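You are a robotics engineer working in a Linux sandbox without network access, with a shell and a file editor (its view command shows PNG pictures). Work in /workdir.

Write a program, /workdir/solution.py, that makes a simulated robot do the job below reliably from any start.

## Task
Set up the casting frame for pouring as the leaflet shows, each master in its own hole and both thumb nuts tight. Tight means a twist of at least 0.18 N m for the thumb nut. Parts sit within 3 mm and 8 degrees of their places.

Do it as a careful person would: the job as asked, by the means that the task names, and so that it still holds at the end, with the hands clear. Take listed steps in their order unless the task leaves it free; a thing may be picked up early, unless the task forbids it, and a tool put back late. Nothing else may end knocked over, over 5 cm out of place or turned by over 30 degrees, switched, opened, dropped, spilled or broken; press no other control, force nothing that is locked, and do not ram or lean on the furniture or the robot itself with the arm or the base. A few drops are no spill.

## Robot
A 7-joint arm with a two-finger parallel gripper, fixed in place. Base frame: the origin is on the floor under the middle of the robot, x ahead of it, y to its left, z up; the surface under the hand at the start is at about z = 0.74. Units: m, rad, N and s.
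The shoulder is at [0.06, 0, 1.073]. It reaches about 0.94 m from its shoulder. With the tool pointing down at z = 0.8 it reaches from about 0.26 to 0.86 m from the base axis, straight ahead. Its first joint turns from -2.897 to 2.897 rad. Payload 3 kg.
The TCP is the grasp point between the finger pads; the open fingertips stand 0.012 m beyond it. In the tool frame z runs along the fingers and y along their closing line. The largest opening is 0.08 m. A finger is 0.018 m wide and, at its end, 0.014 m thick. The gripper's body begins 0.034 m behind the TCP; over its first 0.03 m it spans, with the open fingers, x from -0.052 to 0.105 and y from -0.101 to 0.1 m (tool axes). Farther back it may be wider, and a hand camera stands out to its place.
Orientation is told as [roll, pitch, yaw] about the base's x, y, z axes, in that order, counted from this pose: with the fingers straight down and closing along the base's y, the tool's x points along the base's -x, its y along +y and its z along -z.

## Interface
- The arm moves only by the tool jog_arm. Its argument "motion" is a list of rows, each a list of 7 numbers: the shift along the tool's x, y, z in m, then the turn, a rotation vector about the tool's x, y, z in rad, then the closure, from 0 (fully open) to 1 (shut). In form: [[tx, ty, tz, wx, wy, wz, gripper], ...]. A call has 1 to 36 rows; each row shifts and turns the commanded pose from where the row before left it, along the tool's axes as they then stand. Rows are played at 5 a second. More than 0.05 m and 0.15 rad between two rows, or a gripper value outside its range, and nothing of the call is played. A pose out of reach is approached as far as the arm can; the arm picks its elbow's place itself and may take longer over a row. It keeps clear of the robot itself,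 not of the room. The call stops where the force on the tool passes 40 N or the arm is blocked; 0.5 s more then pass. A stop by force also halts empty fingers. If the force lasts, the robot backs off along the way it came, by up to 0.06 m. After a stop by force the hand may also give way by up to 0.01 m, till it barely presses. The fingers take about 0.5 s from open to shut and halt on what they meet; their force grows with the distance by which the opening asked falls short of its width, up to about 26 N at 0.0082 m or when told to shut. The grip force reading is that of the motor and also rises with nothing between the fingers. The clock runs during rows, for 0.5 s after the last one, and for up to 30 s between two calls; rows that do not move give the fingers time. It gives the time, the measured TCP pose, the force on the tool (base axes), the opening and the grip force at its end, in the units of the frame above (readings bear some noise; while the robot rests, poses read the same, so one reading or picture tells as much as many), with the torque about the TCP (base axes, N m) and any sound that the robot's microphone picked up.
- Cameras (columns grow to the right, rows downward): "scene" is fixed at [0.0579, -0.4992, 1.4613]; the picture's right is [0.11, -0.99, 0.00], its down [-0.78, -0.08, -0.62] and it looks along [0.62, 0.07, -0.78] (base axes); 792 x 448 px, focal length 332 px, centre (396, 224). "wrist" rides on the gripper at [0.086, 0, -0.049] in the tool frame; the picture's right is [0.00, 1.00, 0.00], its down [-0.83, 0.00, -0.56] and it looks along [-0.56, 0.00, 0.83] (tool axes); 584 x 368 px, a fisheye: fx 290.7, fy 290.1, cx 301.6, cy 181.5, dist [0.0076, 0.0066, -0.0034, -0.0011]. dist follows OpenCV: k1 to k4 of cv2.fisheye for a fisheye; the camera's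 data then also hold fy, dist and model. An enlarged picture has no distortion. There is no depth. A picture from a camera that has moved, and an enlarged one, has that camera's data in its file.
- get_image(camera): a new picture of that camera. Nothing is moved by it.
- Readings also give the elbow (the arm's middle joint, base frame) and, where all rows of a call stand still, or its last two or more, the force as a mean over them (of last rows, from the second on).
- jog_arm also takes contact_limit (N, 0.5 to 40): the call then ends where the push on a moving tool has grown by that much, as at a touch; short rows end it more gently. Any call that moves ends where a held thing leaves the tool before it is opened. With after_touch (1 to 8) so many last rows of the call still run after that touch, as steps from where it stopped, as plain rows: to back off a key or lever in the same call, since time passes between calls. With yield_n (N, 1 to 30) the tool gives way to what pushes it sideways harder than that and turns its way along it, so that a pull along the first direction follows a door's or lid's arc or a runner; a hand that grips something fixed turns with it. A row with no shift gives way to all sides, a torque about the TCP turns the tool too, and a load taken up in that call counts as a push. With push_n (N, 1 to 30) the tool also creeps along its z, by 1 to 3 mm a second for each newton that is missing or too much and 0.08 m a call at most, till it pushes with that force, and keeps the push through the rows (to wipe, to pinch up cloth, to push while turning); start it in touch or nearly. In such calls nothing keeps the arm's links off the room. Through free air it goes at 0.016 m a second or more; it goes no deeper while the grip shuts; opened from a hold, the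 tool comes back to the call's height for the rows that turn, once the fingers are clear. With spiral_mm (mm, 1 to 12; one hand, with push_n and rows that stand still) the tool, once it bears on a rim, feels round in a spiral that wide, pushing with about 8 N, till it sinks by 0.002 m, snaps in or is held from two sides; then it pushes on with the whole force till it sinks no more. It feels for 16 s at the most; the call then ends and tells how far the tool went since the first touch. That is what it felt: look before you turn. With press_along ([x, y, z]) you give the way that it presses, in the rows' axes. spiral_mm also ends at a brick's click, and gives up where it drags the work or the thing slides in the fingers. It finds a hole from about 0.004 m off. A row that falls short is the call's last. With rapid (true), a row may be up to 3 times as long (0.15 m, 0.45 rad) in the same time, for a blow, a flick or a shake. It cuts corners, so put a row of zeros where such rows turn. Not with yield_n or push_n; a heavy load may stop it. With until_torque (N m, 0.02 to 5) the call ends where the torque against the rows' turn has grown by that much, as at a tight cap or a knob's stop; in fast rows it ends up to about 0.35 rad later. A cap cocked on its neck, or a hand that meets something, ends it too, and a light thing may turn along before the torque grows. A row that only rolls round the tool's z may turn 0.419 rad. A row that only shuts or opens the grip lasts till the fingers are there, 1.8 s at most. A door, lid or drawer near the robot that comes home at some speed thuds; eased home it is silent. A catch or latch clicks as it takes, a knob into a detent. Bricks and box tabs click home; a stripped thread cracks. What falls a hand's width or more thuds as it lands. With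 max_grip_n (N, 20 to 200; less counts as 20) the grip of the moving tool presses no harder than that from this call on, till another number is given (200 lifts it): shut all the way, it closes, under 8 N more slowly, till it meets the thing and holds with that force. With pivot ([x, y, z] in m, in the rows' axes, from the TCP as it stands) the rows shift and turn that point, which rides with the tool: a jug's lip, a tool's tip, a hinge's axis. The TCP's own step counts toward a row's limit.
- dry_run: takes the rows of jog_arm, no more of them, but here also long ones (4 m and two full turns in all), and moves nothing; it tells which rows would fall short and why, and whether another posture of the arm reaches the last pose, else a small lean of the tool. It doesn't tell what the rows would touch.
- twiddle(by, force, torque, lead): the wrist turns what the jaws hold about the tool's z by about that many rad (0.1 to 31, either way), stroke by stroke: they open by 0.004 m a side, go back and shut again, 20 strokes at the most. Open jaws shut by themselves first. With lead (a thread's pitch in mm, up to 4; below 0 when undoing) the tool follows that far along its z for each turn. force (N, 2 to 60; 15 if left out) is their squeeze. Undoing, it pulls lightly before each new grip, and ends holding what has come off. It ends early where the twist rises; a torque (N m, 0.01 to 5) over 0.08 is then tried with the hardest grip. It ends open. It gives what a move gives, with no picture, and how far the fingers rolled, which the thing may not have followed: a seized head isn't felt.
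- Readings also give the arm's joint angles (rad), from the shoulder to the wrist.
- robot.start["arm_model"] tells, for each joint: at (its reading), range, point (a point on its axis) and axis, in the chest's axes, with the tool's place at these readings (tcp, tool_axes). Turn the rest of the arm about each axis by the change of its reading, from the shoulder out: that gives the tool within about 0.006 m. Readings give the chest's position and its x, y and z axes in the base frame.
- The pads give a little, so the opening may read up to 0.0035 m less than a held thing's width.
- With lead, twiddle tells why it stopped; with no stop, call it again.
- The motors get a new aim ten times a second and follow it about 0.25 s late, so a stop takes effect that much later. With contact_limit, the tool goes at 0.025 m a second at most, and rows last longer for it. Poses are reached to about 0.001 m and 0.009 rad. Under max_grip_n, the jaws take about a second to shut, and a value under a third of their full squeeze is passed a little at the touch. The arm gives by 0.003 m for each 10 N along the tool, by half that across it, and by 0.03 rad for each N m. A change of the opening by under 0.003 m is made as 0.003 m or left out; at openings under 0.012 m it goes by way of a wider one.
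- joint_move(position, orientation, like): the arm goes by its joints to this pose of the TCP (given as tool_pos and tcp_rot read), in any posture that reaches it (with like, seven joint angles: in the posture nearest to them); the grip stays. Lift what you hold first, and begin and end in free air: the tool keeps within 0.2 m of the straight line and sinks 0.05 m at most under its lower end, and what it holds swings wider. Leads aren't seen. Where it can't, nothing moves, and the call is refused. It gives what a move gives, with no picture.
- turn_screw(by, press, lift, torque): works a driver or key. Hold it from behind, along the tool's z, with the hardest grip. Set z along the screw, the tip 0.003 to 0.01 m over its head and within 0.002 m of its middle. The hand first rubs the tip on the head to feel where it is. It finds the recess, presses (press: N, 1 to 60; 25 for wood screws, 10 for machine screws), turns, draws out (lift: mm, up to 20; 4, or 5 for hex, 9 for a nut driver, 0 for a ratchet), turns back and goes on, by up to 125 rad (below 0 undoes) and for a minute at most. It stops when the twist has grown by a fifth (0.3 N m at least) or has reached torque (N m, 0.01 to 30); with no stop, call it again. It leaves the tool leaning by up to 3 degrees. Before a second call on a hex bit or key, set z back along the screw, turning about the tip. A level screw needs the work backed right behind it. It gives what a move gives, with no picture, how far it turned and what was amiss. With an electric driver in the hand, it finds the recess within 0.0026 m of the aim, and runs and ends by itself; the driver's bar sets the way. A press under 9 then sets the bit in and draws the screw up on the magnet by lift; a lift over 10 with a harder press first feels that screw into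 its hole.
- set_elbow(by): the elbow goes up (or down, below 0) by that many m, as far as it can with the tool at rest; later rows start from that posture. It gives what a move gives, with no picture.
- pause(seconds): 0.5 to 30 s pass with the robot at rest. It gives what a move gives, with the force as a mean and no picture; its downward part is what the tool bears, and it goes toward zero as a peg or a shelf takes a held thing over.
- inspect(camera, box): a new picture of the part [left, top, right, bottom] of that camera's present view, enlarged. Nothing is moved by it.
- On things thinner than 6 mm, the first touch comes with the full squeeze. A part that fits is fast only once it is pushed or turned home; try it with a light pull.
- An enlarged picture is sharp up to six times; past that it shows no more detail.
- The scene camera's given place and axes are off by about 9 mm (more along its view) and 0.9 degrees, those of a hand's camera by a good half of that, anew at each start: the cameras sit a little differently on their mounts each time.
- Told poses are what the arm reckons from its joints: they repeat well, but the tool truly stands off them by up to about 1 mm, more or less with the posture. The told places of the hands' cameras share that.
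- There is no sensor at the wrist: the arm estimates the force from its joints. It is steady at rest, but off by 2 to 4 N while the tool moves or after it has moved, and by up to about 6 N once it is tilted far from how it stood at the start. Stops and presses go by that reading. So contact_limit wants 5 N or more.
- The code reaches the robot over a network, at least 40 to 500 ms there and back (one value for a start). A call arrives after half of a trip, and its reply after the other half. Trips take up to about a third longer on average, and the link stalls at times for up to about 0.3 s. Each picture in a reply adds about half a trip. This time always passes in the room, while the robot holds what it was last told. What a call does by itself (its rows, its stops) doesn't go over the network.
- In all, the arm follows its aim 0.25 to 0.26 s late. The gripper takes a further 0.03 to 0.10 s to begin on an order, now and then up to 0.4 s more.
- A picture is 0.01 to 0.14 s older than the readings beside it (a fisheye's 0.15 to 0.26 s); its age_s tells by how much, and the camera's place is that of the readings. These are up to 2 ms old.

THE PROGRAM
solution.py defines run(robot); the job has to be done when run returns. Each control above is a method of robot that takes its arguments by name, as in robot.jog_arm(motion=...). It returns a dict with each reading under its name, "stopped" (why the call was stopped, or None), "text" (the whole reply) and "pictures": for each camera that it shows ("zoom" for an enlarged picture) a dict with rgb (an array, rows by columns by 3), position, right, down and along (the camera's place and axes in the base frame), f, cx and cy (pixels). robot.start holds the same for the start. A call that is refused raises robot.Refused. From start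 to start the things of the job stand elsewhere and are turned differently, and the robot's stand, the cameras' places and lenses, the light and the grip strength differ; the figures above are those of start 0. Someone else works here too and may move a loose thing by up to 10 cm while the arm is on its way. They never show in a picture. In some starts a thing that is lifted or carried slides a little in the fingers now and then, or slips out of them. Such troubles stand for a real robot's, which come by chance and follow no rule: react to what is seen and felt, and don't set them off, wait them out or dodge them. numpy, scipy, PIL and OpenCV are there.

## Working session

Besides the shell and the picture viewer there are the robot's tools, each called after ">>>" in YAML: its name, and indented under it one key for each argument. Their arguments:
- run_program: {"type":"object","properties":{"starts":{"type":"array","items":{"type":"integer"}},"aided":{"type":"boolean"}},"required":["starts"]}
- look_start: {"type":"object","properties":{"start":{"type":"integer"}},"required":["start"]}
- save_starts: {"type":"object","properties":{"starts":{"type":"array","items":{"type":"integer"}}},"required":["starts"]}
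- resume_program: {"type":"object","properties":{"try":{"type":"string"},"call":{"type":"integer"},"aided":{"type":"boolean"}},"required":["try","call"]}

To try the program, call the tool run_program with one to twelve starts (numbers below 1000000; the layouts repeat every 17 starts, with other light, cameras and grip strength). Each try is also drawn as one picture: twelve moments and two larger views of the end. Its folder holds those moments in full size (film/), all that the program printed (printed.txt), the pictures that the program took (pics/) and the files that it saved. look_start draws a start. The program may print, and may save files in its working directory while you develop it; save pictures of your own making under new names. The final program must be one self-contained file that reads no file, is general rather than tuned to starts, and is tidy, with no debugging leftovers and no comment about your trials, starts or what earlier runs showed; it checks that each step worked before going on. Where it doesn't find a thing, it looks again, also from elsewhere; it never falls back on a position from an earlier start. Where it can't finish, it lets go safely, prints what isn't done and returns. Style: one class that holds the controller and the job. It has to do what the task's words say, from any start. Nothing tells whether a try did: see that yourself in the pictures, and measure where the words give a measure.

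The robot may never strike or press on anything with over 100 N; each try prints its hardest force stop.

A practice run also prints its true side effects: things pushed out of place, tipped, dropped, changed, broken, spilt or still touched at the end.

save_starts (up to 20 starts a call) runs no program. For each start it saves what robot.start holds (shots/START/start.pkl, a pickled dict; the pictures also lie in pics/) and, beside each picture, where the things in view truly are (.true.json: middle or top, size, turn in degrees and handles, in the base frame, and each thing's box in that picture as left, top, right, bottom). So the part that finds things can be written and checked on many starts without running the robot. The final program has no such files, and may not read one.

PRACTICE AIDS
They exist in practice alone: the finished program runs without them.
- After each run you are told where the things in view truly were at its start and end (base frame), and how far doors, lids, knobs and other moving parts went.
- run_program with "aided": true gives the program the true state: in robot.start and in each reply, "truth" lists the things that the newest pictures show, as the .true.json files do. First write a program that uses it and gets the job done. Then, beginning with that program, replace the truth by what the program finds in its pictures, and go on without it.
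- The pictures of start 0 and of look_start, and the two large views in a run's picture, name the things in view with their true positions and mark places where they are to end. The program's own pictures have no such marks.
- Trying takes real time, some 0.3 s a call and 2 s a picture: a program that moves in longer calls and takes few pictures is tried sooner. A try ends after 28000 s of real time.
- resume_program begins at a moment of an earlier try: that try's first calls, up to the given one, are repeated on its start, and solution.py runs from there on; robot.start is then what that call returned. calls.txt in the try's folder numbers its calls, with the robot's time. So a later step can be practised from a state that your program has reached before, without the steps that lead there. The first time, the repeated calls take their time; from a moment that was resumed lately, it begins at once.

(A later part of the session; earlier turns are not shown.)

```bash
cd /workdir && ls && wc -l src/*.py && cat build.sh && ls runs | tail -20
```

```text
__pycache__
bak
build.sh
dev
m.png
m0.png
m1.png
m2.png
m_011_start24.png
m_011_start36.png
pics
runs
shots
solution.py
src
start0
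    99 src/a_head.py
   200 src/b_shapes.py
   147 src/c_arm.py
   387 src/d_see.py
   275 src/e_survey.py
   337 src/f_plan.py
   457 src/g_job.py
  1902 total
#!/bin/sh
# ./build.sh final | dev [extra.py]
cd /workdir
if [ "$1" = final ]; then cat src/*.py > solution.py; else cat src/*.py dev/harness.py $2 > solution.py; fi
python3 -m py_compile solution.py && wc -l solution.py
025_start349
025_start350
025_start351
026_start352
026_start353
026_start354
026_start355
026_start356
026_start358
026_start359
026_start364
026_start365
026_start370
026_start371
026_start373
027_start1004
027_start1005
027_start1010
027_start353
028_start353
```

```bash
cd /workdir && cat src/a_head.py src/b_shapes.py src/c_arm.py
```

```text
"""Sets up the casting frame: masters, walls, clamp bar and thumb nuts, in the leaflet's order.

Every part is measured by fitting its shape to the wrist camera's pictures: on the table, in the
fingers and at its place. Poses are 4 x 4 matrices in m; the parts' dimensions are given in mm.
"""
from contextlib import suppress
from itertools import chain, islice, product
from types import SimpleNamespace

import cv2
import numpy as np
from scipy import ndimage
from scipy.spatial import ConvexHull, cKDTree
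from scipy.spatial.transform import Rotation

MM = 1e-3
UP = np.array([0.0, 0.0, 1.0])
SHOULDER = np.array([0.06, 0.0, 0.0])
FINGERS_DOWN = np.diag([-1.0, 1.0, -1.0, 1.0])


def pose(at=(0, 0, 0), turn=(0, 0, 0)):
    """The pose with this place and rotation vector."""
    matrix = np.eye(4)
    matrix[:3, :3] = Rotation.from_rotvec(np.array(turn, float)).as_matrix()
    matrix[:3, 3] = at
    return matrix


def upright(at, yaw):
    return pose(at, yaw * UP)


def inverse(matrix):
    return np.linalg.inv(matrix)


def carry(matrix, points):
    return np.asarray(points, float) @ matrix[:3, :3].T + matrix[:3, 3]


def shifted(matrix, by):
    return pose(by) @ matrix


def about(point, turn):
    """The move that turns things about a point."""
    return pose(point, turn) @ pose(-np.asarray(point))


def turn_of(matrix):
    return Rotation.from_matrix(matrix[..., :3, :3]).as_rotvec()


def yaw_of(matrix):
    return np.arctan2(matrix[1, 0], matrix[0, 0])


def tilt_of(matrix):
    return np.arccos(np.clip(matrix[2, 2], -1, 1))


def wrap(angle):
    return (angle + np.pi) % (2 * np.pi) - np.pi


def norm(vectors):
    return np.linalg.norm(vectors, axis=-1)


def heading(angle):
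    return np.array([np.cos(angle), np.sin(angle), 0.0])


def polar(point):
    """Bearing and distance from the shoulder's upright axis."""
    x, y = point[0] - SHOULDER[0], point[1] - SHOULDER[1]
    return np.arctan2(y, x), np.hypot(x, y)


def to_course(tool):
    """A tool pose as bearing, distance, height, lean (two numbers) and roll, in which paths are drawn."""
    bearing, distance = polar(tool[:3, 3])
    local = upright((0, 0, 0), -bearing) @ tool @ FINGERS_DOWN
    axis = np.cross(UP, local[:3, 2])
    lean = axis / max(norm(axis), 1e-9) * tilt_of(local)
    roll = yaw_of(pose(turn=-lean) @ local)
    return np.array([bearing, distance, tool[2, 3], lean[0], lean[1], wrap(roll - MID_ROLL) + MID_ROLL])


def from_course(course):
    bearing, distance, height, side, forward, roll = course
    return (upright(SHOULDER + distance * heading(bearing) + height * UP, bearing)
            @ pose(turn=(side, forward, 0)) @ upright((0, 0, 0), roll) @ FINGERS_DOWN)


MID_ROLL = 0.785
CAMERA = pose((0.086, 0, -0.049))
CAMERA[:3, :3] = np.array([[0, -0.8277, -0.5611], [1, 0, 0], [0, -0.5611, 0.8277]]) / np.hypot(0.8277, 0.5611)


def ball(x, y, z, *radii):
    count = 260 if max(radii) > 5 else 70
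    height = (np.arange(count) + 0.5) * 2 / count - 1
    around = np.arange(count) * np.pi * (3 - np.sqrt(5))
    unit = np.c_[np.sqrt(1 - height ** 2) * np.cos(around), np.sqrt(1 - height ** 2) * np.sin(around), height]
    return (unit * radii * (1 + 1.5 / count) + [x, y, z]) * MM


def rod(*ends):
    return np.vstack([ball(*ends[:4]), ball(*ends[4:])])


def drum(*levels, x=0):
    """A round piece through these heights and radii."""
    ring = np.array([heading(angle) for angle in np.arange(40) * np.pi / 20])
    return np.vstack([ring * radius + [x, 0, z] for z, radius in zip(levels[::2], levels[1::2])]) * MM


def block(xs, ys, zs):
    return np.array([(x, y, z) for x in xs for y in ys for z in zs]) * MM


def pair(piece, axis=0):
    return piece, piece * np.where(np.arange(3) == axis, -1, 1)


def skin(pieces, spacing):
    """Points about this far apart on the faces of convex pieces."""
    points = []
    for piece in pieces:
        for a, b, c in piece[ConvexHull(piece).simplices]:
            count = int(max(norm(b - a), norm(c - a), norm(c - b)) / spacing) + 1
            u, v = np.array(np.triu_indices(count + 1))[..., None] / count
            points.append(a + (b - a) * u + (c - a) * (1 - v))
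    points = np.vstack(points)
    return points[np.unique(np.round(points / spacing), axis=0, return_index=True)[1]]


def before_lens(piece, depths):
    """What is left of a convex piece where its corners' depths are positive."""
    front = depths > 0
    shares = depths[front, None] / (depths[front, None] - depths[~front])
    cuts = piece[front, None] + shares[..., None] * (piece[~front] - piece[front, None])
    return np.vstack([piece[front], cuts.reshape(-1, 3)])


def figure(*pieces):
    """A master's origin is the end of its peg, and it faces along -y."""
    return [drum(0, 4, 1.1, 5, 6, 5), drum(6.1, 10, 16.3, 10, 17, 9.2), *pieces]


def long_wall():
    def length(x0, x1):
        return np.vstack([block((x0, x1), (-3, 3), (0, 70)), block((x0 + 1, x1 - 1), (-1.5, 1.5), (72,))])
    return [block((-95, 95), (-3, 3), (0, 36)), length(-76.1, 76.1), *pair(length(82.9, 95))]


def short_wall():
    return [block((-61, 61), (-3, 3), (36, 72)), block((-42.1, 42.1), (-3, 3), (0, 72)),
            *pair(block((48.9, 61), (-3, 3), (0, 72)))]


def fingers(opening):
    half = opening / 2 / MM
    pad = block((-9, 9), (half, half + 14), (-6, 12))
    link = np.vstack([block((-9, 9), (half + 6, half + 14), (-6,)), block((-11, 11), (half + 12, half + 26), (-25, -34))])
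    return [*pair(pad, 1), *pair(link, 1)]


def kind(colour, pieces, turns, family):
    """A sort of part. `turns` tells in how many turns about its upright axis it looks the same, 0 if in all."""
    corners = np.vstack(pieces)
    corners = corners[ConvexHull(corners).vertices]
    return SimpleNamespace(colour=colour, pieces=pieces, turns=turns, family=family, corners=corners,
                           middle=UP * corners[:, 2].max() / 2, radius=np.ptp(corners, axis=0).max() / 2,
                           small=family in ("master", "nut"), sunk=11 * MM if family == "wall" else -1,
                           skin=skin(pieces, 1.5 * MM), highest_grip=52 * MM)


KINDS = {
    "cone": kind("white", figure(drum(17, 9.1, 27.8, 4.9)), 0, "master"),
    "pawn": kind("green", figure(
        ball(0, 0, 51.5, 7.1), ball(0, 0, 43, 7.8, 7.8, 1.5), drum(23, 7.4, 43, 3.0),
        ball(0, 0, 18, 12.5, 12.5, 6)), 0, "master"),
    "mushroom": kind("red", figure(
        ball(0, 0, 41.5, 13.1, 13.1, 6.8), drum(18, 5, 38, 3.5), ball(0, 0, 17.3, 10, 10, 1.9),
        rod(7.4, -3.7, 19.3, 1.9, 10.1, -5, 27.5, 1.8), ball(9.7, -4.9, 27.3, 4.1, 4.1, 2.5)), 1, "master"),
    "penguin": kind("blue", figure(
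        rod(0, -6.1, 47.5, 2.1, 0, -12.4, 46.5, 0.4), ball(0, 0, 29.8, 10.2, 9.4, 15.8), ball(0, -0.9, 47.5, 6.8),
        *pair(rod(9.1, 0, 39, 2.7, 14.1, 0.7, 25.5, 1.3)), *pair(ball(4.1, -7.8, 17.5, 2.8, 4.5, 1.2)),
        ball(0, 9.6, 18.2, 3.6, 4.2, 1.9)), 1, "master"),
    "owl": kind("purple", figure(
        ball(0, 0, 31.5, 11.8, 10.5, 17.3), ball(0, -0.9, 48, 10.5, 9.1, 8.3), *pair(rod(5.6, 0, 52.2, 3, 9.1, 0, 58.5, 0.7)),
        *pair(ball(10.5, 1.2, 32.5, 2.8, 7, 11.2)), *pair(ball(4.1, -8.5, 18.2, 3.2, 3.9, 1.7)),
        rod(0, -9.1, 47.2, 1.9, 0, -11.6, 44.5, 0.5)), 1, "master"),
    "cat": kind("yellow", figure(
        ball(0, 1.9, 26.6, 9.2, 10.3, 11.1), ball(0, -1.5, 36.6, 6.5, 6.2, 8.1), ball(0, -3.4, 46.6, 6.9, 6.1, 5.8),
        *pair(rod(3.6, -2.6, 49.3, 2.5, 5.3, -2.6, 54.8, 0.7)), *pair(rod(2.9, -5.5, 34, 2.5, 3, -7.1, 18, 2.6)),
        *pair(ball(6.6, -1.4, 18, 2.8, 7, 2.2)), rod(0, 11.6, 19, 1.5, 9.4, 10, 18.4, 1.8),
        rod(9.4, 10, 18.4, 1.8, 12.2, 0.7, 18.4, 1.8), rod(12.2, 0.7, 18.4, 1.8, 11.1, -7, 18.6, 0.6)), 1, "master"),
    "rabbit": kind("pink", figure(
        ball(0, 2.2, 24.1, 8, 10.2, 9), ball(0, -4.7, 35.1, 5.5, 6.6, 5.1), *pair(ball(2.9, -1.4, 45.1, 1.9, 1.4, 7.8)),
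        ball(0, 12.8, 21.2, 2.9), *pair(rod(2.6, -6.3, 27.6, 1.6, 2.3, -7.6, 17.8, 2.1)),
        *pair(ball(5.8, -0.9, 17.9, 2.7, 8.1, 2.3))), 1, "master"),
    "long wall": kind("teal", long_wall(), 2, "wall"),
    "short wall": kind("orange", short_wall(), 2, "wall"),
    "clamp bar": kind("black", [block((-119, 119), (-10, 10), (0, 12))], 2, "bar"),
    "thumb nut": kind("yellow or glare", [drum(0, 9, 4, 9), drum(4, 14.6, 4.6, 15.1, 13.4, 15.1, 14, 14.6)], 0, "nut"),
}
# To the pads, the penguin with its flippers, feet and tail is one lump that tapers from the flippers up.
KINDS["penguin"].highest_grip = 32 * MM
KINDS["penguin"].skin = skin([*KINDS["penguin"].pieces[:3], np.vstack(KINDS["penguin"].pieces[3:])], 1.5 * MM)

# The leaflet's steps: each part's x, y, z and turn on the plate, whose FRONT label lies towards -y.
STEPS = [
    [("cone", 54, 20, 10, 0), ("mushroom", -18, 20, 10, 0), ("penguin", -54, 20, 10, 0), ("pawn", 18, 20, 10, 0)],
    [("cone", -54, -20, 10, 0), ("rabbit", 54, -20, 10, 0), ("owl", -18, -20, 10, 0), ("cat", 18, -20, 10, 0)],
    [("long wall", 0, 45.5, 8.8, 0), ("long wall", 0, -45.5, 8.8, 0)],
    [("short wall", 79.5, 0, 8.8, 90), ("short wall", -79.5, 0, 8.8, 90)],
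    [("clamp bar", 0, 0, 80.8, 0)],
    [("thumb nut", -106, 0, 92.8, 0), ("thumb nut", 106, 0, 92.8, 0)],
]
PLATE_TOP, STUD_TOP = 16 * MM, 107 * MM
PLATE = kind("grey", [block((-122, 122), (-70, 70), (0, 16))], 1, "plate")
STUDS = pair(drum(16, 4, 105, 4, 107, 2.6, x=106))
PLATE_SKIN = np.vstack([PLATE.skin, skin(STUDS, 1.5 * MM)])
LABEL = kind("label", [block((-24, 24), (-66, -54), (15.8, 16))], 1, "label")
LEAFLET = kind("grey", [carry(pose((0, 0, 2 * MM), (-np.pi / 6, 0, 0)), block((-211, 211), (0, 3), (0, 300)))], 1, "leaflet")

# The hand's points with the fingers shut, and the way each moves as they open.
FINGER = np.vstack([block(np.linspace(-wide, wide, 7), np.linspace(inner, outer, 6), (z,)) for z, wide, inner, outer in (
    (12, 9, 0, 14), (6, 9, 0, 14), (0, 9, 0, 14), (-6, 9, 0, 14), (-11, 9.5, 6, 17), (-16, 10, 8, 20), (-21, 10.5, 10, 23),
    (-25, 11, 12, 26), (-30, 11, 12, 26))])
BODY = np.vstack([
    block(np.linspace(-24, 24, 10), np.linspace(-104, 104, 41), (-34,)),
    block((-24, 24), np.linspace(-104, 104, 41), (-42, -50)),
    block((-32, 32), np.linspace(-104, 104, 31), (-60, -75, -97)),
    block(np.linspace(-52, -28, 5), np.linspace(-20, 20, 7), (-46, -65, -83)),
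    block(np.linspace(32, 85, 9), (-12, 0, 12), (-75,)),
    *[block((x,), np.linspace(-12, 12, 5), (z,)) for x, z in ((79, -66), (89, -60), (99, -53), (106, -63), (112, -74))],
    drum(-115, 46, -150, 60, -200, 60)])
HAND = np.vstack([*pair(FINGER, 1), BODY])
HAND_TRAVEL = np.outer(np.repeat([0.5, -0.5, 0], [len(FINGER), len(FINGER), len(BODY)]), [0, 1, 0])
WRIST = ball(0, 0, 0, 60)[:130:2]

# The survey's map of the table.
CELL = 4 * MM
GRID = np.stack(np.meshgrid(np.arange(-0.5, 1.1, CELL), np.arange(-1.05, 1.05, CELL), [0]), -1)[:, :, 0]


def plate_edges():
    """Points on the edges of the plate's top faces, with the directions that lead off those faces."""
    marks = []

    def rectangle(x0, x1, y0, y1, sign=1):
        for side, x, y in (-sign, x0, y0), (sign, x1, y1):
            marks.extend((u, y, 0, side) for u in np.linspace(x0 + 3, x1 - 3, int(x1 - x0) // 6))
            marks.extend((x, v, side, 0) for v in np.linspace(y0 + 3, y1 - 3, int(y1 - y0) // 5))

    for xs in (-121, -83.5), (-75.5, 75.5), (83.5, 121):
        for ys in (-69, -49.5), (-41.5, 41.5), (49.5, 69):
            rectangle(*xs, *ys)
    rectangle(-24, 24, -66, -54, -1)
    for _, x, y, _, _ in STEPS[0] + STEPS[1]:
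        marks.extend((x + 6.1 * u, y + 6.1 * v, -u, -v) for u, v, _ in map(heading, np.arange(16) * np.pi / 8))
    marks = np.array(marks)
    return np.c_[marks[:, :2] * MM, np.full(len(marks), PLATE_TOP)], np.c_[marks[:, 2:], np.zeros(len(marks))]


PLATE_EDGES, PLATE_EDGE_NORMALS = plate_edges()

# Ranges of hue (degrees), saturation, and brightness as a share of the table's.
COLOURS = {
    "wood": (25, 50, 0.22, 0.6, 0.15, 9), "yellow": (28, 60, 0.66, 1, 0.2, 9), "orange": (8, 26, 0.62, 1, 0.15, 9),
    "red": (348, 367, 0.6, 1, 0.15, 9), "pink": (320, 358, 0.28, 0.62, 0.3, 9), "purple": (248, 305, 0.28, 1, 0.1, 9),
    "blue": (208, 242, 0.36, 1, 0.12, 9), "teal": (162, 198, 0.42, 1, 0.1, 9), "green": (75, 145, 0.33, 1, 0.1, 9),
    "grey": (0, 360, 0, 0.22, 0.35, 9), "white": (0, 360, 0, 0.26, 0.8, 9), "black": (0, 360, 0, 0.6, 0, 0.33),
    "label": (340, 375, 0.22, 1, 0.3, 9), "glare": (48, 72, 0.25, 1, 1.1, 9), "steel": (0, 360, 0, 0.33, 0, 9),
}
WOOD_RATIOS = np.array([1.145, 1.0, 0.712])

# Each sweep over the table: its turn away from the plate, its width, and the distances and leans of its two rings of views.
SWEEPS = (0, 1, ((0.5, 0.22), (0.66, 0.1))), (0.17, 1.1, ((0.4, 0.35), (0.69, 0.1))), (-0.17, 1.25, ((0.45, 0.3), (0.62, 0.1)))
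CALIBRATION_VIEWS = (0, 0, -0.15), (0, -0.7, 0.5), (0, -1.5, 0.15), (0.3, 0, 0.2), (0, 0.7, 0.3), (0, 2.6, 0.45), (0, 1.6, 0.1), (-0.3, 0, 0.2)
PITCHES = 0, -12, 12, -24, 24, -35, 35, -45, 45
GRIP, TIGHT, NUT_OPENING, LEAD = 26, 0.27, 48 * MM, 1.25 * MM
MOST_SETBACKS, MOST_MOVES = 30, 16
LEVEL, FREE = (9, 9, 0.15, 0.02, 0.02, 5), (9, 9, 9, 1.5, 1.5, 5)
RELEASE, PRESS, SWIVEL, RAKE, UPRIGHT_REACH = 7 * MM, 3 * MM, np.radians(12), 60 * MM, 0.78

# How far over its seat a part first meets the frame, how far over it it may be let go, the push (N) that it may get,
# and the stride in which it feels lengthwise for its entry. The camera hardly sees a wall or the bar slide in the fingers.
INSERTIONS = {"master": (6 * MM, 2.5 * MM, 11, 1), "long wall": (8 * MM, 5.5 * MM, 12, 0), "short wall": (72 * MM, 40 * MM, 12, 2.7),
              "clamp bar": (27 * MM, 14 * MM, 10, 2.7), "thumb nut": (15 * MM, 11 * MM, 7, 1)}
# Where to try next when a part is stopped at its entry: in strides along the tool's level x, and in mm along its y.
ASIDE = np.array([(0, 0), (0, 0), (1, 0), (-1, 0), (0, 0.8), (0, -0.8), (2, 0), (-2, 0), (1, 1.5), (-1, -1.5)]) * MM
# How far (mm, degrees) a part may sit off its grasp, along and about the tool's axes.
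SMALL_IN_HAND, SLID_IN_HAND, FLAT_IN_HAND = (1, 0.6, 0.25, 3, 1.2, 3), (6, 1, 9, 8, 15, 8), (0.3, 0.1, 0.2, 0.1, 0.5, 0.15)


class Setback(Exception):
    """A move or a check went wrong, and the part has to be taken up anew."""


class Unfinished(Exception):
    """The job can't go on."""


class FrameSetter:
    """The controller and the job."""

    def __init__(self, robot):
        self.robot = robot
        self.reading = robot.start
        self.troubles = Setback, robot.Refused, ValueError, IndexError
        self.closure = 0.0
        self.offset = np.zeros(6)
        self.mount = np.eye(4)
        self.gains = np.ones(3, np.float32)
        self.table = 0.74
        self.plate = self.leaflet = self.bare = self.raised = None
        self.parts = [SimpleNamespace(name=name, kind=KINDS[name], step=step, pose=None, done=False, moves=0, tried=[], missed=[],
                                      place=upright(np.array(at) * MM, np.radians(turn)))
                      for step, places in enumerate(STEPS) for name, *at, turn in places]
        self.held = self.in_hand = self.gripped = self.contact = None
        self.plate_drawn = 0.0
        self.unsure, self.tight, self.reviewed = True, False, 1
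        self.known_grasps = {}
        self.lens = self.make_view(robot.start["pictures"]["wrist"])

    # ---- The arm

    def told_pose(self):
        turn = Rotation.from_euler("xyz", self.reading["tcp_rot"]).as_rotvec()
        return pose(self.reading["tool_pos"], turn) @ FINGERS_DOWN

    def tool(self):
        """The tool's pose in the frame in which the wrist camera's place is told."""
        tool = self.told_pose()
        tool[:3, :3] = pose(turn=self.offset[3:])[:3, :3] @ tool[:3, :3]
        return shifted(tool, self.offset[:3])

    def jog(self, path, step=0.045, rest=0, **options):
        """Goes through these poses in straight lines. Tells why it was stopped, or None."""
        rows, here = [], self.tool()
        for goal in path:
            move = inverse(here) @ goal
            shift, turn = move[:3, 3], turn_of(move)
            count = int(max(1, np.ceil(norm(shift) / step), np.ceil(norm(turn) / min(0.14, 12 * step))))
            for row in range(count):
                along = pose(turn=turn * row / count)[:3, :3].T @ shift / count
                rows.append([*map(float, along), *map(float, turn / count), self.closure])
            here = goal
        rows += [[0.0] * 6 + [self.closure]] * rest
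        for first in range(0, len(rows), 36):
            self.reading = self.robot.jog_arm(motion=rows[first:first + 36], **options)
            if self.reading["stopped"]:
                break
        return self.reading["stopped"]

    def set_opening(self, opening, **options):
        self.closure = float(np.clip(1 - opening / 0.08, 0, 1))
        self.jog([], rest=1, **options)

    def links(self, angles):
        """Tool places and axes, and the joints' axes and points, for rows of joint angles."""
        model = self.robot.start["arm_model"]
        axes, origin = np.tile(np.eye(3), (len(angles), 1, 1)), np.tile(self.robot.start["chest position"], (len(angles), 1))
        joint_axes, joint_points = [], []
        for joint, (axis, point, at) in enumerate(zip(model["axis"], np.array(model["point"]), model["at"])):
            axis = np.array(axis) / norm(axis)
            joint_axes.append(axes @ axis)
            joint_points.append(axes @ point + origin)
            axes = axes @ Rotation.from_rotvec(np.outer(angles[:, joint] - at, axis)).as_matrix()
            origin = joint_points[-1] - axes @ point
        return (axes @ np.array(model["tcp"]) + origin, axes @ np.array(model["tool_axes"]).T,
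                np.stack(joint_axes, 1), np.stack(joint_points, 1))

    def postures(self, tools):
        """Joint angles for these tool poses, and which of the poses are within easy reach."""
        tools = np.array(tools)
        limits = np.array(self.robot.start["arm_model"]["range"]) + [0.15, -0.15]
        limits[3, 0] = 0.68
        usual = np.array([[course[0], 0.4, 0, 1.9, 0, 0.8, -course[5]] for course in map(to_course, tools)])
        angles = np.clip(usual, *limits.T)
        free = np.ones(angles.shape)
        for _ in range(40):
            place, axes, joint_axes, joint_points = self.links(angles)
            error = np.c_[tools[:, :3, 3] - place, 0.3 * turn_of(tools[:, :3, :3] @ axes.transpose(0, 2, 1))]
            rates = np.concatenate([np.cross(joint_axes, place[:, None] - joint_points), 0.3 * joint_axes], 2)
            rates *= free[..., None]
            step = (rates @ np.linalg.solve(rates.transpose(0, 2, 1) @ rates + 2e-4 * np.eye(6), error[..., None]))[..., 0]
            wanted = angles + step / np.maximum(1, np.abs(step).max(1, keepdims=True) / 0.3)
            angles = np.clip(wanted, *limits.T)
            free = np.where(angles == wanted, 1.0, 0.3)
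        return angles, (norm(error) < 0.7 * MM) & (np.abs(angles[:, 2]) < 0.7)

    # ---- Pictures

    def make_view(self, picture):
        told = pose(picture["position"])
        left, _, right = np.linalg.svd(np.array([picture["right"], picture["down"], picture["along"]]).T)
        told[:3, :3] = left @ right
        return SimpleNamespace(rgb=picture["rgb"], told=told, tool=told @ inverse(CAMERA), opening=self.reading["width"],
                               focal=np.array([picture["f"], picture.get("fy", picture["f"])]), dist=picture.get("dist"),
                               centre=np.array([picture["cx"], picture["cy"]]), maps={})

    def snap(self, point=None, radius=None):
        """A wrist picture: the whole of it, or enlarged to this radius around a point."""
        if point is None:
            view = self.make_view(self.robot.get_image(camera="wrist")["pictures"]["wrist"])
        else:
            self.lens.told = self.tool() @ CAMERA
            size = np.array(self.lens.rgb.shape[1::-1])
            half = np.clip(self.lens.focal[0] * np.arctan(radius / norm(point - self.lens.told[:3, 3])), 48, 165)
            middle = np.clip(self.project(self.lens, point), half, size - half)
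            box = [int(edge) for edge in (*(middle - half), *(middle + half))]
            view = self.make_view(self.robot.inspect(camera="wrist", box=box)["pictures"]["zoom"])
        told = self.told_pose()
        seen = np.r_[view.tool[:3, 3] - told[:3, 3], turn_of(view.tool @ inverse(told))]
        self.offset += 0.4 * (seen - self.offset)
        return view

    def camera(self, view):
        return view.told @ self.mount

    def project(self, view, points):
        camera = self.camera(view)
        local = (np.asarray(points) - camera[:3, 3]) @ camera[:3, :3]
        if view.dist is None:
            return view.centre + view.focal * local[..., :2] / np.maximum(local[..., 2:], 1e-3)
        radius = norm(local[..., :2])[..., None] + 1e-12
        angle = np.arctan2(radius, local[..., 2:])
        bent = angle * np.polyval([*view.dist[::-1], 1], np.minimum(angle, 1.4) ** 2)
        return view.centre + view.focal * local[..., :2] * bent / radius

    def rays(self, view, pixels):
        flat = (np.asarray(pixels, float) - view.centre) / view.focal
        if view.dist is not None:
            bent = angle = norm(flat)[..., None] + 1e-12
            for _ in range(5):
                angle = bent / np.polyval([*view.dist[::-1], 1], angle ** 2)
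            flat = flat * np.tan(np.minimum(angle, 1.5)) / bent
        local = np.concatenate([flat, np.ones_like(flat[..., :1])], -1)
        return local / norm(local)[..., None] @ self.camera(view)[:3, :3].T
```

```bash
cd /workdir && cat src/d_see.py
```

```text
    def balance(self, views):
        """Takes the camera's colour cast from the table's wood."""
        colours = np.vstack([view.rgb[::4, ::4].reshape(-1, 3) for view in views]) + 1.0
        ratios = colours / colours[:, 1:2]
        wood = (np.abs(np.log(ratios / WOOD_RATIOS)) < [0.15, 1, 0.2]).all(1) & (colours[:, 1] > 40)
        if wood.any():
            self.gains = (WOOD_RATIOS / np.median(ratios[wood], 0)).astype(np.float32)

    def smooth(self, view):
        if "smooth" not in view.maps:
            view.maps["smooth"] = cv2.GaussianBlur(view.rgb.astype(np.float32), (0, 0), 0.8) * self.gains
        return view.maps["smooth"]

    def colour(self, view, name):
        """1 where the picture has this colour, else 0."""
        if "tones" not in view.maps:
            hue, saturation, value = cv2.split(cv2.cvtColor(self.smooth(view), cv2.COLOR_RGB2HSV))
            wood = (hue > 28) & (hue < 46) & (saturation > 0.28) & (saturation < 0.55)
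            view.maps["tones"] = hue, saturation, value / (np.median(value[wood]) if wood.mean() > 0.03 else 150)
        if " or " in name:
            return np.maximum.reduce([self.colour(view, either) for either in name.split(" or ")])
        if name not in view.maps:
            hue, saturation, value = view.maps["tones"]
            first, last, dull, rich, dark, bright = COLOURS[name]
            view.maps[name] = (((hue - first) % 360 <= last - first) & (saturation >= dull) & (saturation <= rich)
                               & (value >= dark) & (value <= bright)).astype(np.uint8)
        return view.maps[name]

    @staticmethod
    def read(image, pixels):
        pixels = np.asarray(pixels, np.float32)
        return cv2.remap(image, pixels[..., 0], pixels[..., 1], cv2.INTER_LINEAR, borderMode=cv2.BORDER_REPLICATE)

    @staticmethod
    def look_up(image, pixels, beyond):
        column, row = np.moveaxis(np.round(np.clip(pixels, -9, 9999)).astype(int), -1, 0)
        inside = (column >= 0) & (row >= 0) & (column < image.shape[1]) & (row < image.shape[0])
        return np.where(inside, image[row * inside, column * inside], beyond)

    def metres_per_pixel(self, view, points):
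        return norm(points - self.camera(view)[:3, 3]) / view.focal[0]

    def outline(self, view, pieces, placed):
        """A shape's silhouette, with points on its rim (in the shape's frame), their pixels and outward normals."""
        mask = np.zeros(view.rgb.shape[:2], np.uint8)
        to_camera = inverse(self.camera(view)) @ placed
        rims = [(np.zeros((0, 3)), np.zeros((0, 2)), np.zeros((0, 2)))]
        for piece in pieces:
            piece = before_lens(piece, carry(to_camera, piece)[:, 2] - 0.01)
            if len(piece) < 4:
                continue
            local = carry(to_camera, piece)
            flat = (local[:, :2] / local[:, 2:] * view.focal).astype(np.float32)
            loop = cv2.convexHull(flat, returnPoints=False)[:, 0]
            loop = np.r_[loop, loop[0]]
            run = np.r_[0, np.cumsum(norm(np.diff(local[loop] / norm(local[loop])[:, None], axis=0)))] * view.focal[0]
            stops = np.linspace(0, run[-1], int(np.clip(run[-1] / 3, 12, 500)), endpoint=False)
            points = np.stack([np.interp(np.r_[stops, run[:-1]], run, column) for column in piece[loop].T], 1)
            pixels = np.clip(self.project(view, carry(placed, points)), -3000, 3000)
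            cv2.fillPoly(mask, [np.round(pixels[np.argsort(np.r_[stops, run[:-1]])] * 16).astype(np.int32)], 1, shift=4)
            points, pixels = points[:len(stops)], pixels[:len(stops)]
            along = np.roll(pixels, -1, 0) - np.roll(pixels, 1, 0)
            rims.append((points, pixels, along[:, ::-1] * [1, -1] / (norm(along)[:, None] + 1e-9)))
        points, pixels, normals = map(np.vstack, zip(*rims))
        outer = self.look_up(mask, pixels + 2 * normals, 1) == 0
        return mask, points[outer], pixels[outer], normals[outer]

    def hand_cover(self, view):
        if "hand" not in view.maps:
            mask = self.outline(view, [*fingers(view.opening), block((-24, 24), (-104, 104), (-50, -34))], view.tool)[0]
            mask = cv2.dilate(mask, np.ones((int(view.focal[0] / 45) | 1,) * 2))
            if view.dist is not None:
                rows, columns = np.indices(mask.shape)
                mask[np.hypot(columns - view.centre[0], rows - view.centre[1]) > 0.98 * view.focal[0]] = 1
            view.maps["hand"] = mask
        return view.maps["hand"]

    def cover(self, view, behind, *subjects):
        """The pixels in which the hand, or something known that stands before this point, is in the way."""
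        mask, eye = self.hand_cover(view).copy(), self.camera(view)[:3, 3]
        things = [(part.kind.pieces, part.pose, part.kind.skin[::11]) for part in self.parts
                  if part.pose is not None and not any(part is subject for subject in subjects)]
        if self.plate is not None:
            things += [([stud], self.plate, stud) for stud in STUDS]
        for pieces, placed, points in things:
            sights = carry(placed, points) - eye
            if behind is None or norm(sights[(sights @ (behind - eye) / norm(sights)).argmax()]) < norm(behind - eye):
                mask |= cv2.dilate(self.outline(view, pieces, placed)[0], np.ones((5, 5)))
        return mask

    def lookalikes(self, view, shape=None, subject=None):
        """The pixels of the hand, of the leaflet, which shows all colours, and of the other known parts of a sort."""
        mask = self.hand_cover(view).copy()
        twins = [(shape, part.pose) for part in self.parts if part.kind is shape and part is not subject]
        for sort, placed in [*twins, (LEAFLET, self.leaflet)]:
            if placed is not None:
                mask |= cv2.dilate(self.outline(view, sort.pieces, placed)[0], np.ones((5, 5)))
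        return mask

    def share_in_view(self, view, hidden, part):
        mask = self.outline(view, part.kind.pieces, part.pose)[0]
        return (mask > hidden).sum() / max(mask.sum(), 1)

    # ---- Fitting shapes to pictures

    @staticmethod
    def peak_offset(strength, index):
        rows = np.arange(len(index))
        index = np.clip(index, 1, strength.shape[1] - 2)
        before, at, after = (strength[rows, index + step] for step in (-1, 0, 1))
        return index + np.clip(0.5 * (after - before) / np.maximum(2 * at - before - after, 1e-6), -1, 1)

    def match_rim(self, view, shape, placed, hidden, reach, by_colour):
        """Pairs the points on a part's rim with the picture's nearest edges, of its colour or of any kind."""
        _, points, pixels, normals = self.outline(view, shape.pieces, placed)
        clear = (self.look_up(hidden, pixels + 3 * normals, 1) | self.look_up(hidden, pixels - 3 * normals, 1)) == 0
        clear &= points[:, 2] > shape.sunk
        points, pixels, normals = points[clear], pixels[clear], normals[clear]
        if len(points) < 5:
            return None
        scale = self.metres_per_pixel(view, carry(placed, points))
        span = max(reach / np.median(scale), 2.5)
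        steps = np.linspace(-span - 2, span + 2, 31)
        line = pixels[:, None] + steps[:, None] * normals[:, None]
        if by_colour:
            profile = self.read(self.colour(view, shape.colour).astype(np.float32), line)
            strength, least = -ndimage.gaussian_filter1d(profile, 2, axis=1, order=1, mode="nearest"), 0.08
        else:
            strength, least = norm(np.gradient(self.read(self.smooth(view), line), steps, axis=1)), 3.0
        index = (strength * np.exp(-0.5 * (steps / span) ** 2)).argmax(1)
        found = (strength[np.arange(len(index)), index] > least) & (index > 0) & (index < 30)
        offsets = steps[0] + self.peak_offset(strength, index) * (steps[1] - steps[0])
        return SimpleNamespace(view=view, points=points[found], normals=normals[found], scale=scale[found], tried=len(points),
                               edges=(pixels + offsets[:, None] * normals)[found])

    def misfit(self, matches, placed):
        return np.concatenate([((self.project(match.view, carry(placed, match.points)) - match.edges) * match.normals).sum(1)
                               * match.scale for match in matches])

    def solve(self, matches, model, values, spreads, reach):
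        """Moves the values that `model` turns into a pose so that the matches fit, as far as their spreads allow."""
        if not matches:
            return values
        noise = np.concatenate([0.12 * MM + 0.25 * match.scale for match in matches])
        share = np.concatenate([np.full(len(match.points), 20 / max(match.tried, 60)) for match in matches])
        for _ in range(3):
            misfit = self.misfit(matches, model(values))
            slopes = np.stack([self.misfit(matches, model(values + 1e-5 * unit)) - misfit for unit in np.eye(len(values))], 1) / 1e-5
            weights = share / noise ** 2 / (1 + (misfit / (noise + 0.3 * reach)) ** 2) ** 2
            values = values - np.linalg.solve(slopes.T @ (slopes * weights[:, None]) + np.diag(spreads ** -2.0),
                                              slopes.T @ (weights * misfit) + values / spreads ** 2)
        return values

    def agreement(self, matches, placed):
        """The share of the visible edge that the pictures confirm."""
        if not matches:
            return 0.0
        tolerance = np.concatenate([0.3 * MM + 0.5 * match.scale for match in matches])
        return np.exp(-0.5 * (self.misfit(matches, placed) / tolerance) ** 2).sum() / sum(match.tried for match in matches)

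    def fit(self, shape, views, covers, start, spreads, frame=None, coarse=(10, 5, 2.5)):
        """Refines a part's pose. The spreads (mm, degrees) tell how far it may be off along and about the frame's axes."""
        frame = pose(start[:3, 3]) if frame is None else frame
        spreads = np.r_[np.array(spreads[:3]) * MM, np.radians(spreads[3:])]

        def model(values):
            return frame @ pose(values[:3], values[3:]) @ inverse(frame) @ start

        values = np.zeros(6)
        for reach, by_colour in [(reach * MM, True) for reach in coarse] + [(1.5 * MM, False), (0.7 * MM, False), (0.7 * MM, False)]:
            matches = [self.match_rim(view, shape, model(values), hidden, reach, by_colour) for view, hidden in zip(views, covers)]
            matches = [match for match in matches if match]
            values = self.solve(matches, model, values, spreads, reach)
        placed = model(values)
        return placed, self.agreement(matches, placed) * min(1, self.filling(shape, views, covers, placed) / 0.7)

    def filling(self, shape, views, covers, placed):
        """The share of a part's visible silhouette that has its colour."""
        coloured = visible = 0
        for view, hidden in zip(views, covers):
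            inside = self.outline(view, shape.pieces, placed)[0] > hidden
            coloured += self.colour(view, "steel or black" if shape.colour == "white" else shape.colour)[inside].sum()
            visible += inside.sum()
        return coloured / max(visible, 1)

    def guess_poses(self, shape, views, covers, point):
        """Poses in which a part would touch the planes that graze the patches of its colour around this point."""
        normals, levels = [], []
        for view, hidden in zip(views, covers):
            patch = cv2.morphologyEx(self.colour(view, shape.colour) & ~hidden, cv2.MORPH_OPEN, np.ones((2, 2)))
            labels = cv2.connectedComponents(patch)[1]
            rows, columns = np.nonzero(labels)
            away = norm(np.c_[columns, rows] - self.project(view, point)) * self.metres_per_pixel(view, point)
            near = labels[rows, columns][away < shape.radius]
            if len(near) < 20:
                continue
            pixels = np.c_[columns, rows][(labels[rows, columns] == np.bincount(near).argmax()) & (away < 2.2 * shape.radius)]
            for way in map(heading, np.arange(20) * np.pi / 10):
                extreme = pixels[(pixels @ way[:2]).argmax()]
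                if not self.look_up(hidden, extreme + 3 * way[:2], 1):
                    normal = np.cross(*self.rays(view, [extreme, extreme + [way[1], -way[0]]]))
                    normals.append(normal / norm(normal))
                    levels.append(normals[-1] @ self.camera(view)[:3, 3])
        if len(normals) < 20:
            return []
        normals = np.array(normals)
        turns = self.attitudes(shape)
        room = levels - (np.einsum("hij,ki->hkj", turns, normals) @ shape.corners[::len(shape.corners) // 250 + 1].T).max(2)
        weights = np.ones(room.shape)
        for _ in range(4):
            places = np.linalg.solve(np.einsum("hk,ki,kj->hij", weights, normals, normals) + 1e-6 * np.eye(3),
                                     ((weights * room) @ normals)[..., None])[..., 0]
            errors = np.abs(places @ normals.T - room)
            weights = 1 / (1 + errors / MM)
        guesses = []
        for best in np.argsort(np.minimum(errors, 4 * MM).mean(1))[:150]:
            guess = pose(places[best], turn_of(turns[best]))
            if len(guesses) < 5 and all(self.turn_between(shape, guess, other) > 0.6 for other in guesses):
                guesses.append(guess)
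        return guesses

    def edge_poses(self, shape, views, covers, point):
        """Poses near this point in which a round part's rim would lie on the pictures' edges, whatever their colour."""
        shifts = block(np.arange(-24, 25, 2), np.arange(-24, 25, 2), (0, 10, 13, 16))
        turns = [pose(turn=np.radians(tilt) * heading(way)) for tilt in (0, 23, 46, 68, 90, 114, 135, 157, 180)
                 for way in np.linspace(0, 2 * np.pi, 1 + int(21 * np.sin(np.radians(tilt))), endpoint=False)]
        rests = [shifted(turn, np.r_[(point - carry(turn, shape.middle))[:2], self.table - carry(turn, shape.corners)[:, 2].min()])
                 for turn in turns]
        totals = np.zeros((len(rests), len(shifts)))
        for view, hidden in zip(views, covers):
            down, across = np.gradient(self.smooth(view), axis=(0, 1))
            slopes = np.array([norm(across * x + down * y) for x, y, _ in map(heading, np.arange(8) * np.pi / 8)])
            size = max(MM / self.metres_per_pixel(view, point), 0.8)
            edges = np.array([cv2.GaussianBlur(cv2.dilate(edge, np.ones((int(size) | 1,) * 2)), (0, 0), 0.7 * size) * (hidden == 0)
                              for edge in np.clip(slopes - 1.5 * np.roll(slopes, 4, 0) - 1, 0, 4).astype(np.float32)])
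            low = point * [1, 1, 0] + (self.table + shape.radius) * UP
            moves = self.project(view, low + shifts) - self.project(view, low)
            for total, rest in zip(totals, rests):
                pixels, normals = (values[::len(values) // 50 + 1] for values in self.outline(view, shape.pieces, rest)[2:])
                ways = np.round(np.arctan2(normals[:, 1], normals[:, 0]) * 8 / np.pi).astype(int) % 8
                columns, rows = np.clip(pixels + moves[:, None] + 0.5, 0, np.array(hidden.shape[::-1]) - 1).astype(int).transpose(2, 0, 1)
                total += edges[ways, rows, columns].sum(1) / max(len(ways), 1)
        return [shifted(rests[best], shifts[totals[best].argmax()]) for best in np.argsort(-totals.max(1))[:4]]

    @staticmethod
    def attitudes(shape):
        """The turns from which a part's pose is guessed. Walls and the bar rest with their length about level, or on end."""
        if not shape.small:
            rolls = range(0, 181 if shape.family == "wall" else 91, 15)
            return Rotation.from_euler("ZYX", list(product(range(0, 360, 6), (-30, -15, 0, 15, 30, 90), rolls)), degrees=True).as_matrix()
        spins = np.arange(0, 360 // shape.turns, 20) if shape.turns else [0]
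        angles = [(way, tilt, spin) for tilt in (0, 35, 60, 80, 100, 180) for spin in spins
                  for way in (np.arange(0, 360, 20) if tilt % 180 else (0, 10))]
        return Rotation.from_euler("ZXZ", angles, degrees=True).as_matrix()

    @staticmethod
    def nearest_twin(shape, wanted, actual):
        """Of the poses that look the same as the wanted one, the one that is turned most like the actual one."""
        between = inverse(wanted) @ actual
        spin = np.arctan2(between[1, 0] - between[0, 1], between[0, 0] + between[1, 1])
        if shape.turns:
            spin = np.round(spin * shape.turns / (2 * np.pi)) * 2 * np.pi / shape.turns
        return wanted @ upright((0, 0, 0), spin)

    def turn_between(self, shape, one, other):
        return norm(turn_of(inverse(self.nearest_twin(shape, one, other)) @ other))

    def plausibility(self, shape, placed):
        """Speaks for a part that stands, and that rests on the table; a small one may also rest in a hole or on the plate."""
        gap = carry(placed, shape.corners)[:, 2].min() - self.table
        if shape.small:
            return -25 * min(*np.abs(gap - np.array([0, 10 * MM, PLATE_TOP])), 4 * MM) - 0.03 * (tilt_of(placed) > 0.5)
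        return 25 * min(gap, 0) - 0.12 * (tilt_of(placed) > 0.12)

    def fit_anew(self, shape, views, point, remembered, subject=None):
        """The pose that suits the pictures best, however the part stands or lies, and how well it suits them."""
        def best_of(fits):
            return max(fits, key=lambda fit: fit[1] + self.plausibility(shape, fit[0]))

        covers = [self.cover(view, point, subject) for view in views]
        spreads = (9, 9, 9, 9, 9, 20)
        fits = [self.fit(shape, views, covers, start, spreads if shape.small else (9, 9, 3, 1.5, 1.5, 5)) for start in remembered]
        fits += [self.fit(shape, views, covers, start, (2, 2, 2, 3, 3, 5), coarse=()) for start in remembered]
        if shape.small or best_of(fits)[1] < 0.7 or tilt_of(best_of(fits)[0]) > 0.12:
            others = [hidden | self.lookalikes(view, shape, subject) for view, hidden in zip(views, covers)]
            guesses = [pose((*point[:2], self.table))] * shape.small + self.guess_poses(shape, views, others, point)
            fits += [self.fit(shape, views, covers, start, spreads) for start in guesses]
        if not shape.turns and 0.1 < max(score for _, score in fits) < 0.8:
            fits += [self.fit(shape, views, covers, start, spreads, coarse=()) for start in self.edge_poses(shape, views, others, point)]
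        placed, score = best_of(fits)
        if score > 0.25:
            turns = [eighths * np.pi / 4 * UP for eighths in range(1, 8) if shape.turns == 1]
            turns += [(np.pi, 0, 0)] * bool(shape.family in ("wall", "nut") and tilt_of(placed) > 0.12)
            turned = [self.fit(shape, views, covers, placed @ about(shape.middle, turn), spreads, coarse=(4, 3)) for turn in turns]
            placed, score = best_of([(placed, score), *turned])
        face = 2 if shape.small else np.abs(placed[2, :3]).argmax()
        skew = np.cross(placed[:3, face], np.sign(placed[2, face]) * UP)
        level = about(carry(placed, shape.middle), skew) @ placed
        gap = carry(level, shape.corners)[:, 2].min() - self.table
        if norm(skew) < 0.17 and abs(gap) < 2.5 * MM:
            resting = self.fit(shape, views, covers, shifted(level, -gap * UP), (9, 9, 0.1, 0.1, 0.1, 20), coarse=())
            if norm(skew) < 0.06 or resting[1] > score - 0.08:
                return resting[0], max(resting[1], score)
        return placed, score

    # ---- The plate

    def search_plate(self, view, hidden, plate):
        """The score and the pose, within 2 cm and 4 degrees of this one, that lays the plate's edges on the picture's."""
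        across, down = np.meshgrid(np.arange(-147, 148), np.arange(-98, 99))
        level = np.stack([across * MM, down * MM, np.full(across.shape, PLATE_TOP)], -1)
        pixels = self.project(view, carry(plate, level))
        image, clear = self.read(self.smooth(view), pixels), self.look_up(hidden, pixels, 1) == 0
        slopes = [ndimage.gaussian_filter(np.minimum(norm(np.gradient(image, axis=axis)), 15) * clear, 0.8) for axis in (1, 0)]
        slopes = [(slope - ndimage.uniform_filter(slope, 15)).astype(np.float32) for slope in slopes]
        best = (-np.inf, plate)
        for yaw in np.radians(np.arange(-4, 4.1, 0.8)):
            columns, rows = np.round(carry(upright((0, 0, 0), yaw), PLATE_EDGES)[:, :2].T / MM + [[127], [78]]).astype(int)
            total = 0
            for axis, slope in enumerate(slopes):
                template = np.zeros((157, 255), np.float32)
                template[rows, columns] = PLATE_EDGE_NORMALS[:, axis] ** 2
                total = total + cv2.matchTemplate(slope, template, cv2.TM_CCORR)
            _, score, _, (column, row) = cv2.minMaxLoc(total)
            if score > best[0]:
                best = score, plate @ upright(((column - 20) * MM, (row - 20) * MM, 0), yaw)
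        return best

    def match_plate(self, view, hidden, plate, reach):
        """Pairs the plate's edge points with the first edge that is met on the way off the flat top."""
        steps = np.linspace(-reach - 0.4 * MM, reach + 0.4 * MM, 33)
        sideways = np.cross(PLATE_EDGE_NORMALS, UP)
        lines = PLATE_EDGES[:, None] + steps[:, None] * PLATE_EDGE_NORMALS[:, None]
        pixels = self.project(view, carry(plate, lines))
        along = self.project(view, carry(plate, PLATE_EDGES + 0.5 * MM * sideways)) - pixels[:, 16]
        profile = sum(self.read(self.smooth(view), pixels + side * along[:, None]) for side in (-2, -1, 0, 1, 2)) / 5
        strength = norm(np.gradient(profile, axis=1)) / (norm(pixels[:, 17] - pixels[:, 16])[:, None] + 1e-6)
        peaks = ((strength[:, 1:-1] >= strength[:, :-2]) & (strength[:, 1:-1] > strength[:, 2:])
                 & (strength[:, 1:-1] > np.maximum(3.5, 0.4 * strength.max(1, keepdims=True))))
        offsets = steps[0] + self.peak_offset(strength, peaks.argmax(1) + 1) * (steps[1] - steps[0])
        edges = self.project(view, carry(plate, PLATE_EDGES + offsets[:, None] * PLATE_EDGE_NORMALS))
        clear = (self.look_up(hidden, pixels[:, ::8], 1) == 0).all(1)
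        found = clear & peaks.any(1)
        return SimpleNamespace(view=view, points=PLATE_EDGES[found], edges=edges[found], tried=max(clear.sum(), 40),
                               normals=(along[:, ::-1] * [1, -1] / (norm(along)[:, None] + 1e-9))[found],
                               scale=self.metres_per_pixel(view, carry(plate, PLATE_EDGES[found])))

    def fit_plate(self, views, start, spreads=LEVEL):
        """The plate's pose in these pictures, how well it suits them, and the matches. Unless level, it may be nearer or farther."""
        covers = [self.cover(view, None) for view in views]
        sight = start[:3, 3] - self.camera(views[0])[:3, 3]
        starts = [shifted(start, depth * MM * sight / norm(sight)) for depth in ([0] if spreads is LEVEL else range(-30, 31, 5))]
        start = max((self.search_plate(views[0], covers[0], start) for start in starts), key=lambda found: found[0])[1]
        spreads = np.r_[np.array(spreads[:3]) * MM, np.radians(spreads[3:])]
        values = np.zeros(6)
        for reach in 1.8 * MM, 1.2 * MM, 0.9 * MM:
            matches = [self.match_plate(view, hidden, start @ pose(values[:3], values[3:]), reach) for view, hidden in zip(views, covers)]
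            values = self.solve(matches, lambda moved: start @ pose(moved[:3], moved[3:]), values, spreads, 0.5 * reach)
        plate = start @ pose(values[:3], values[3:])
        return plate, self.agreement(matches, plate) * min(1, self.filling(PLATE, views, covers, plate) / 0.7), matches

    def calibrate(self, views):
        """Finds how the wrist camera really sits, from pictures of the plate. Tells whether most of them agree on it."""
        start, values = self.plate, np.zeros(12)
        spreads = np.r_[30 * MM, 30 * MM, MM, 1e-3, 1e-3, 0.1, 8 * MM, 8 * MM, 12 * MM, [0.015] * 3]

        def model(values):
            self.mount = pose(values[6:9], values[9:])
            return start @ pose(values[:3], values[3:6])

        for _ in range(3):
            fits = [self.fit_plate([view], self.plate, FREE) for view in views]
            matches = [fit[2][0] for fit in fits if fit[1] > 0.5]
            for reach in 40 * MM, 10 * MM, 2 * MM:
                values = self.solve(matches, model, values, spreads, reach)
            for reach in 1.5 * MM, 1.0 * MM, 0.9 * MM:
                self.plate = model(values)
                for view in views:
                    view.maps.pop("hand", None)
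                matches = [self.match_plate(view, self.cover(view, None), self.plate, reach) for view in views]
                values = self.solve(matches, model, values, spreads, 0.5 * reach)
            self.plate = model(values)
            agreeing = sum(self.agreement([match], self.plate) > 0.5 for match in matches)
            if agreeing == len(views):
                break
        return agreeing > max(3, 0.7 * len(views))
```

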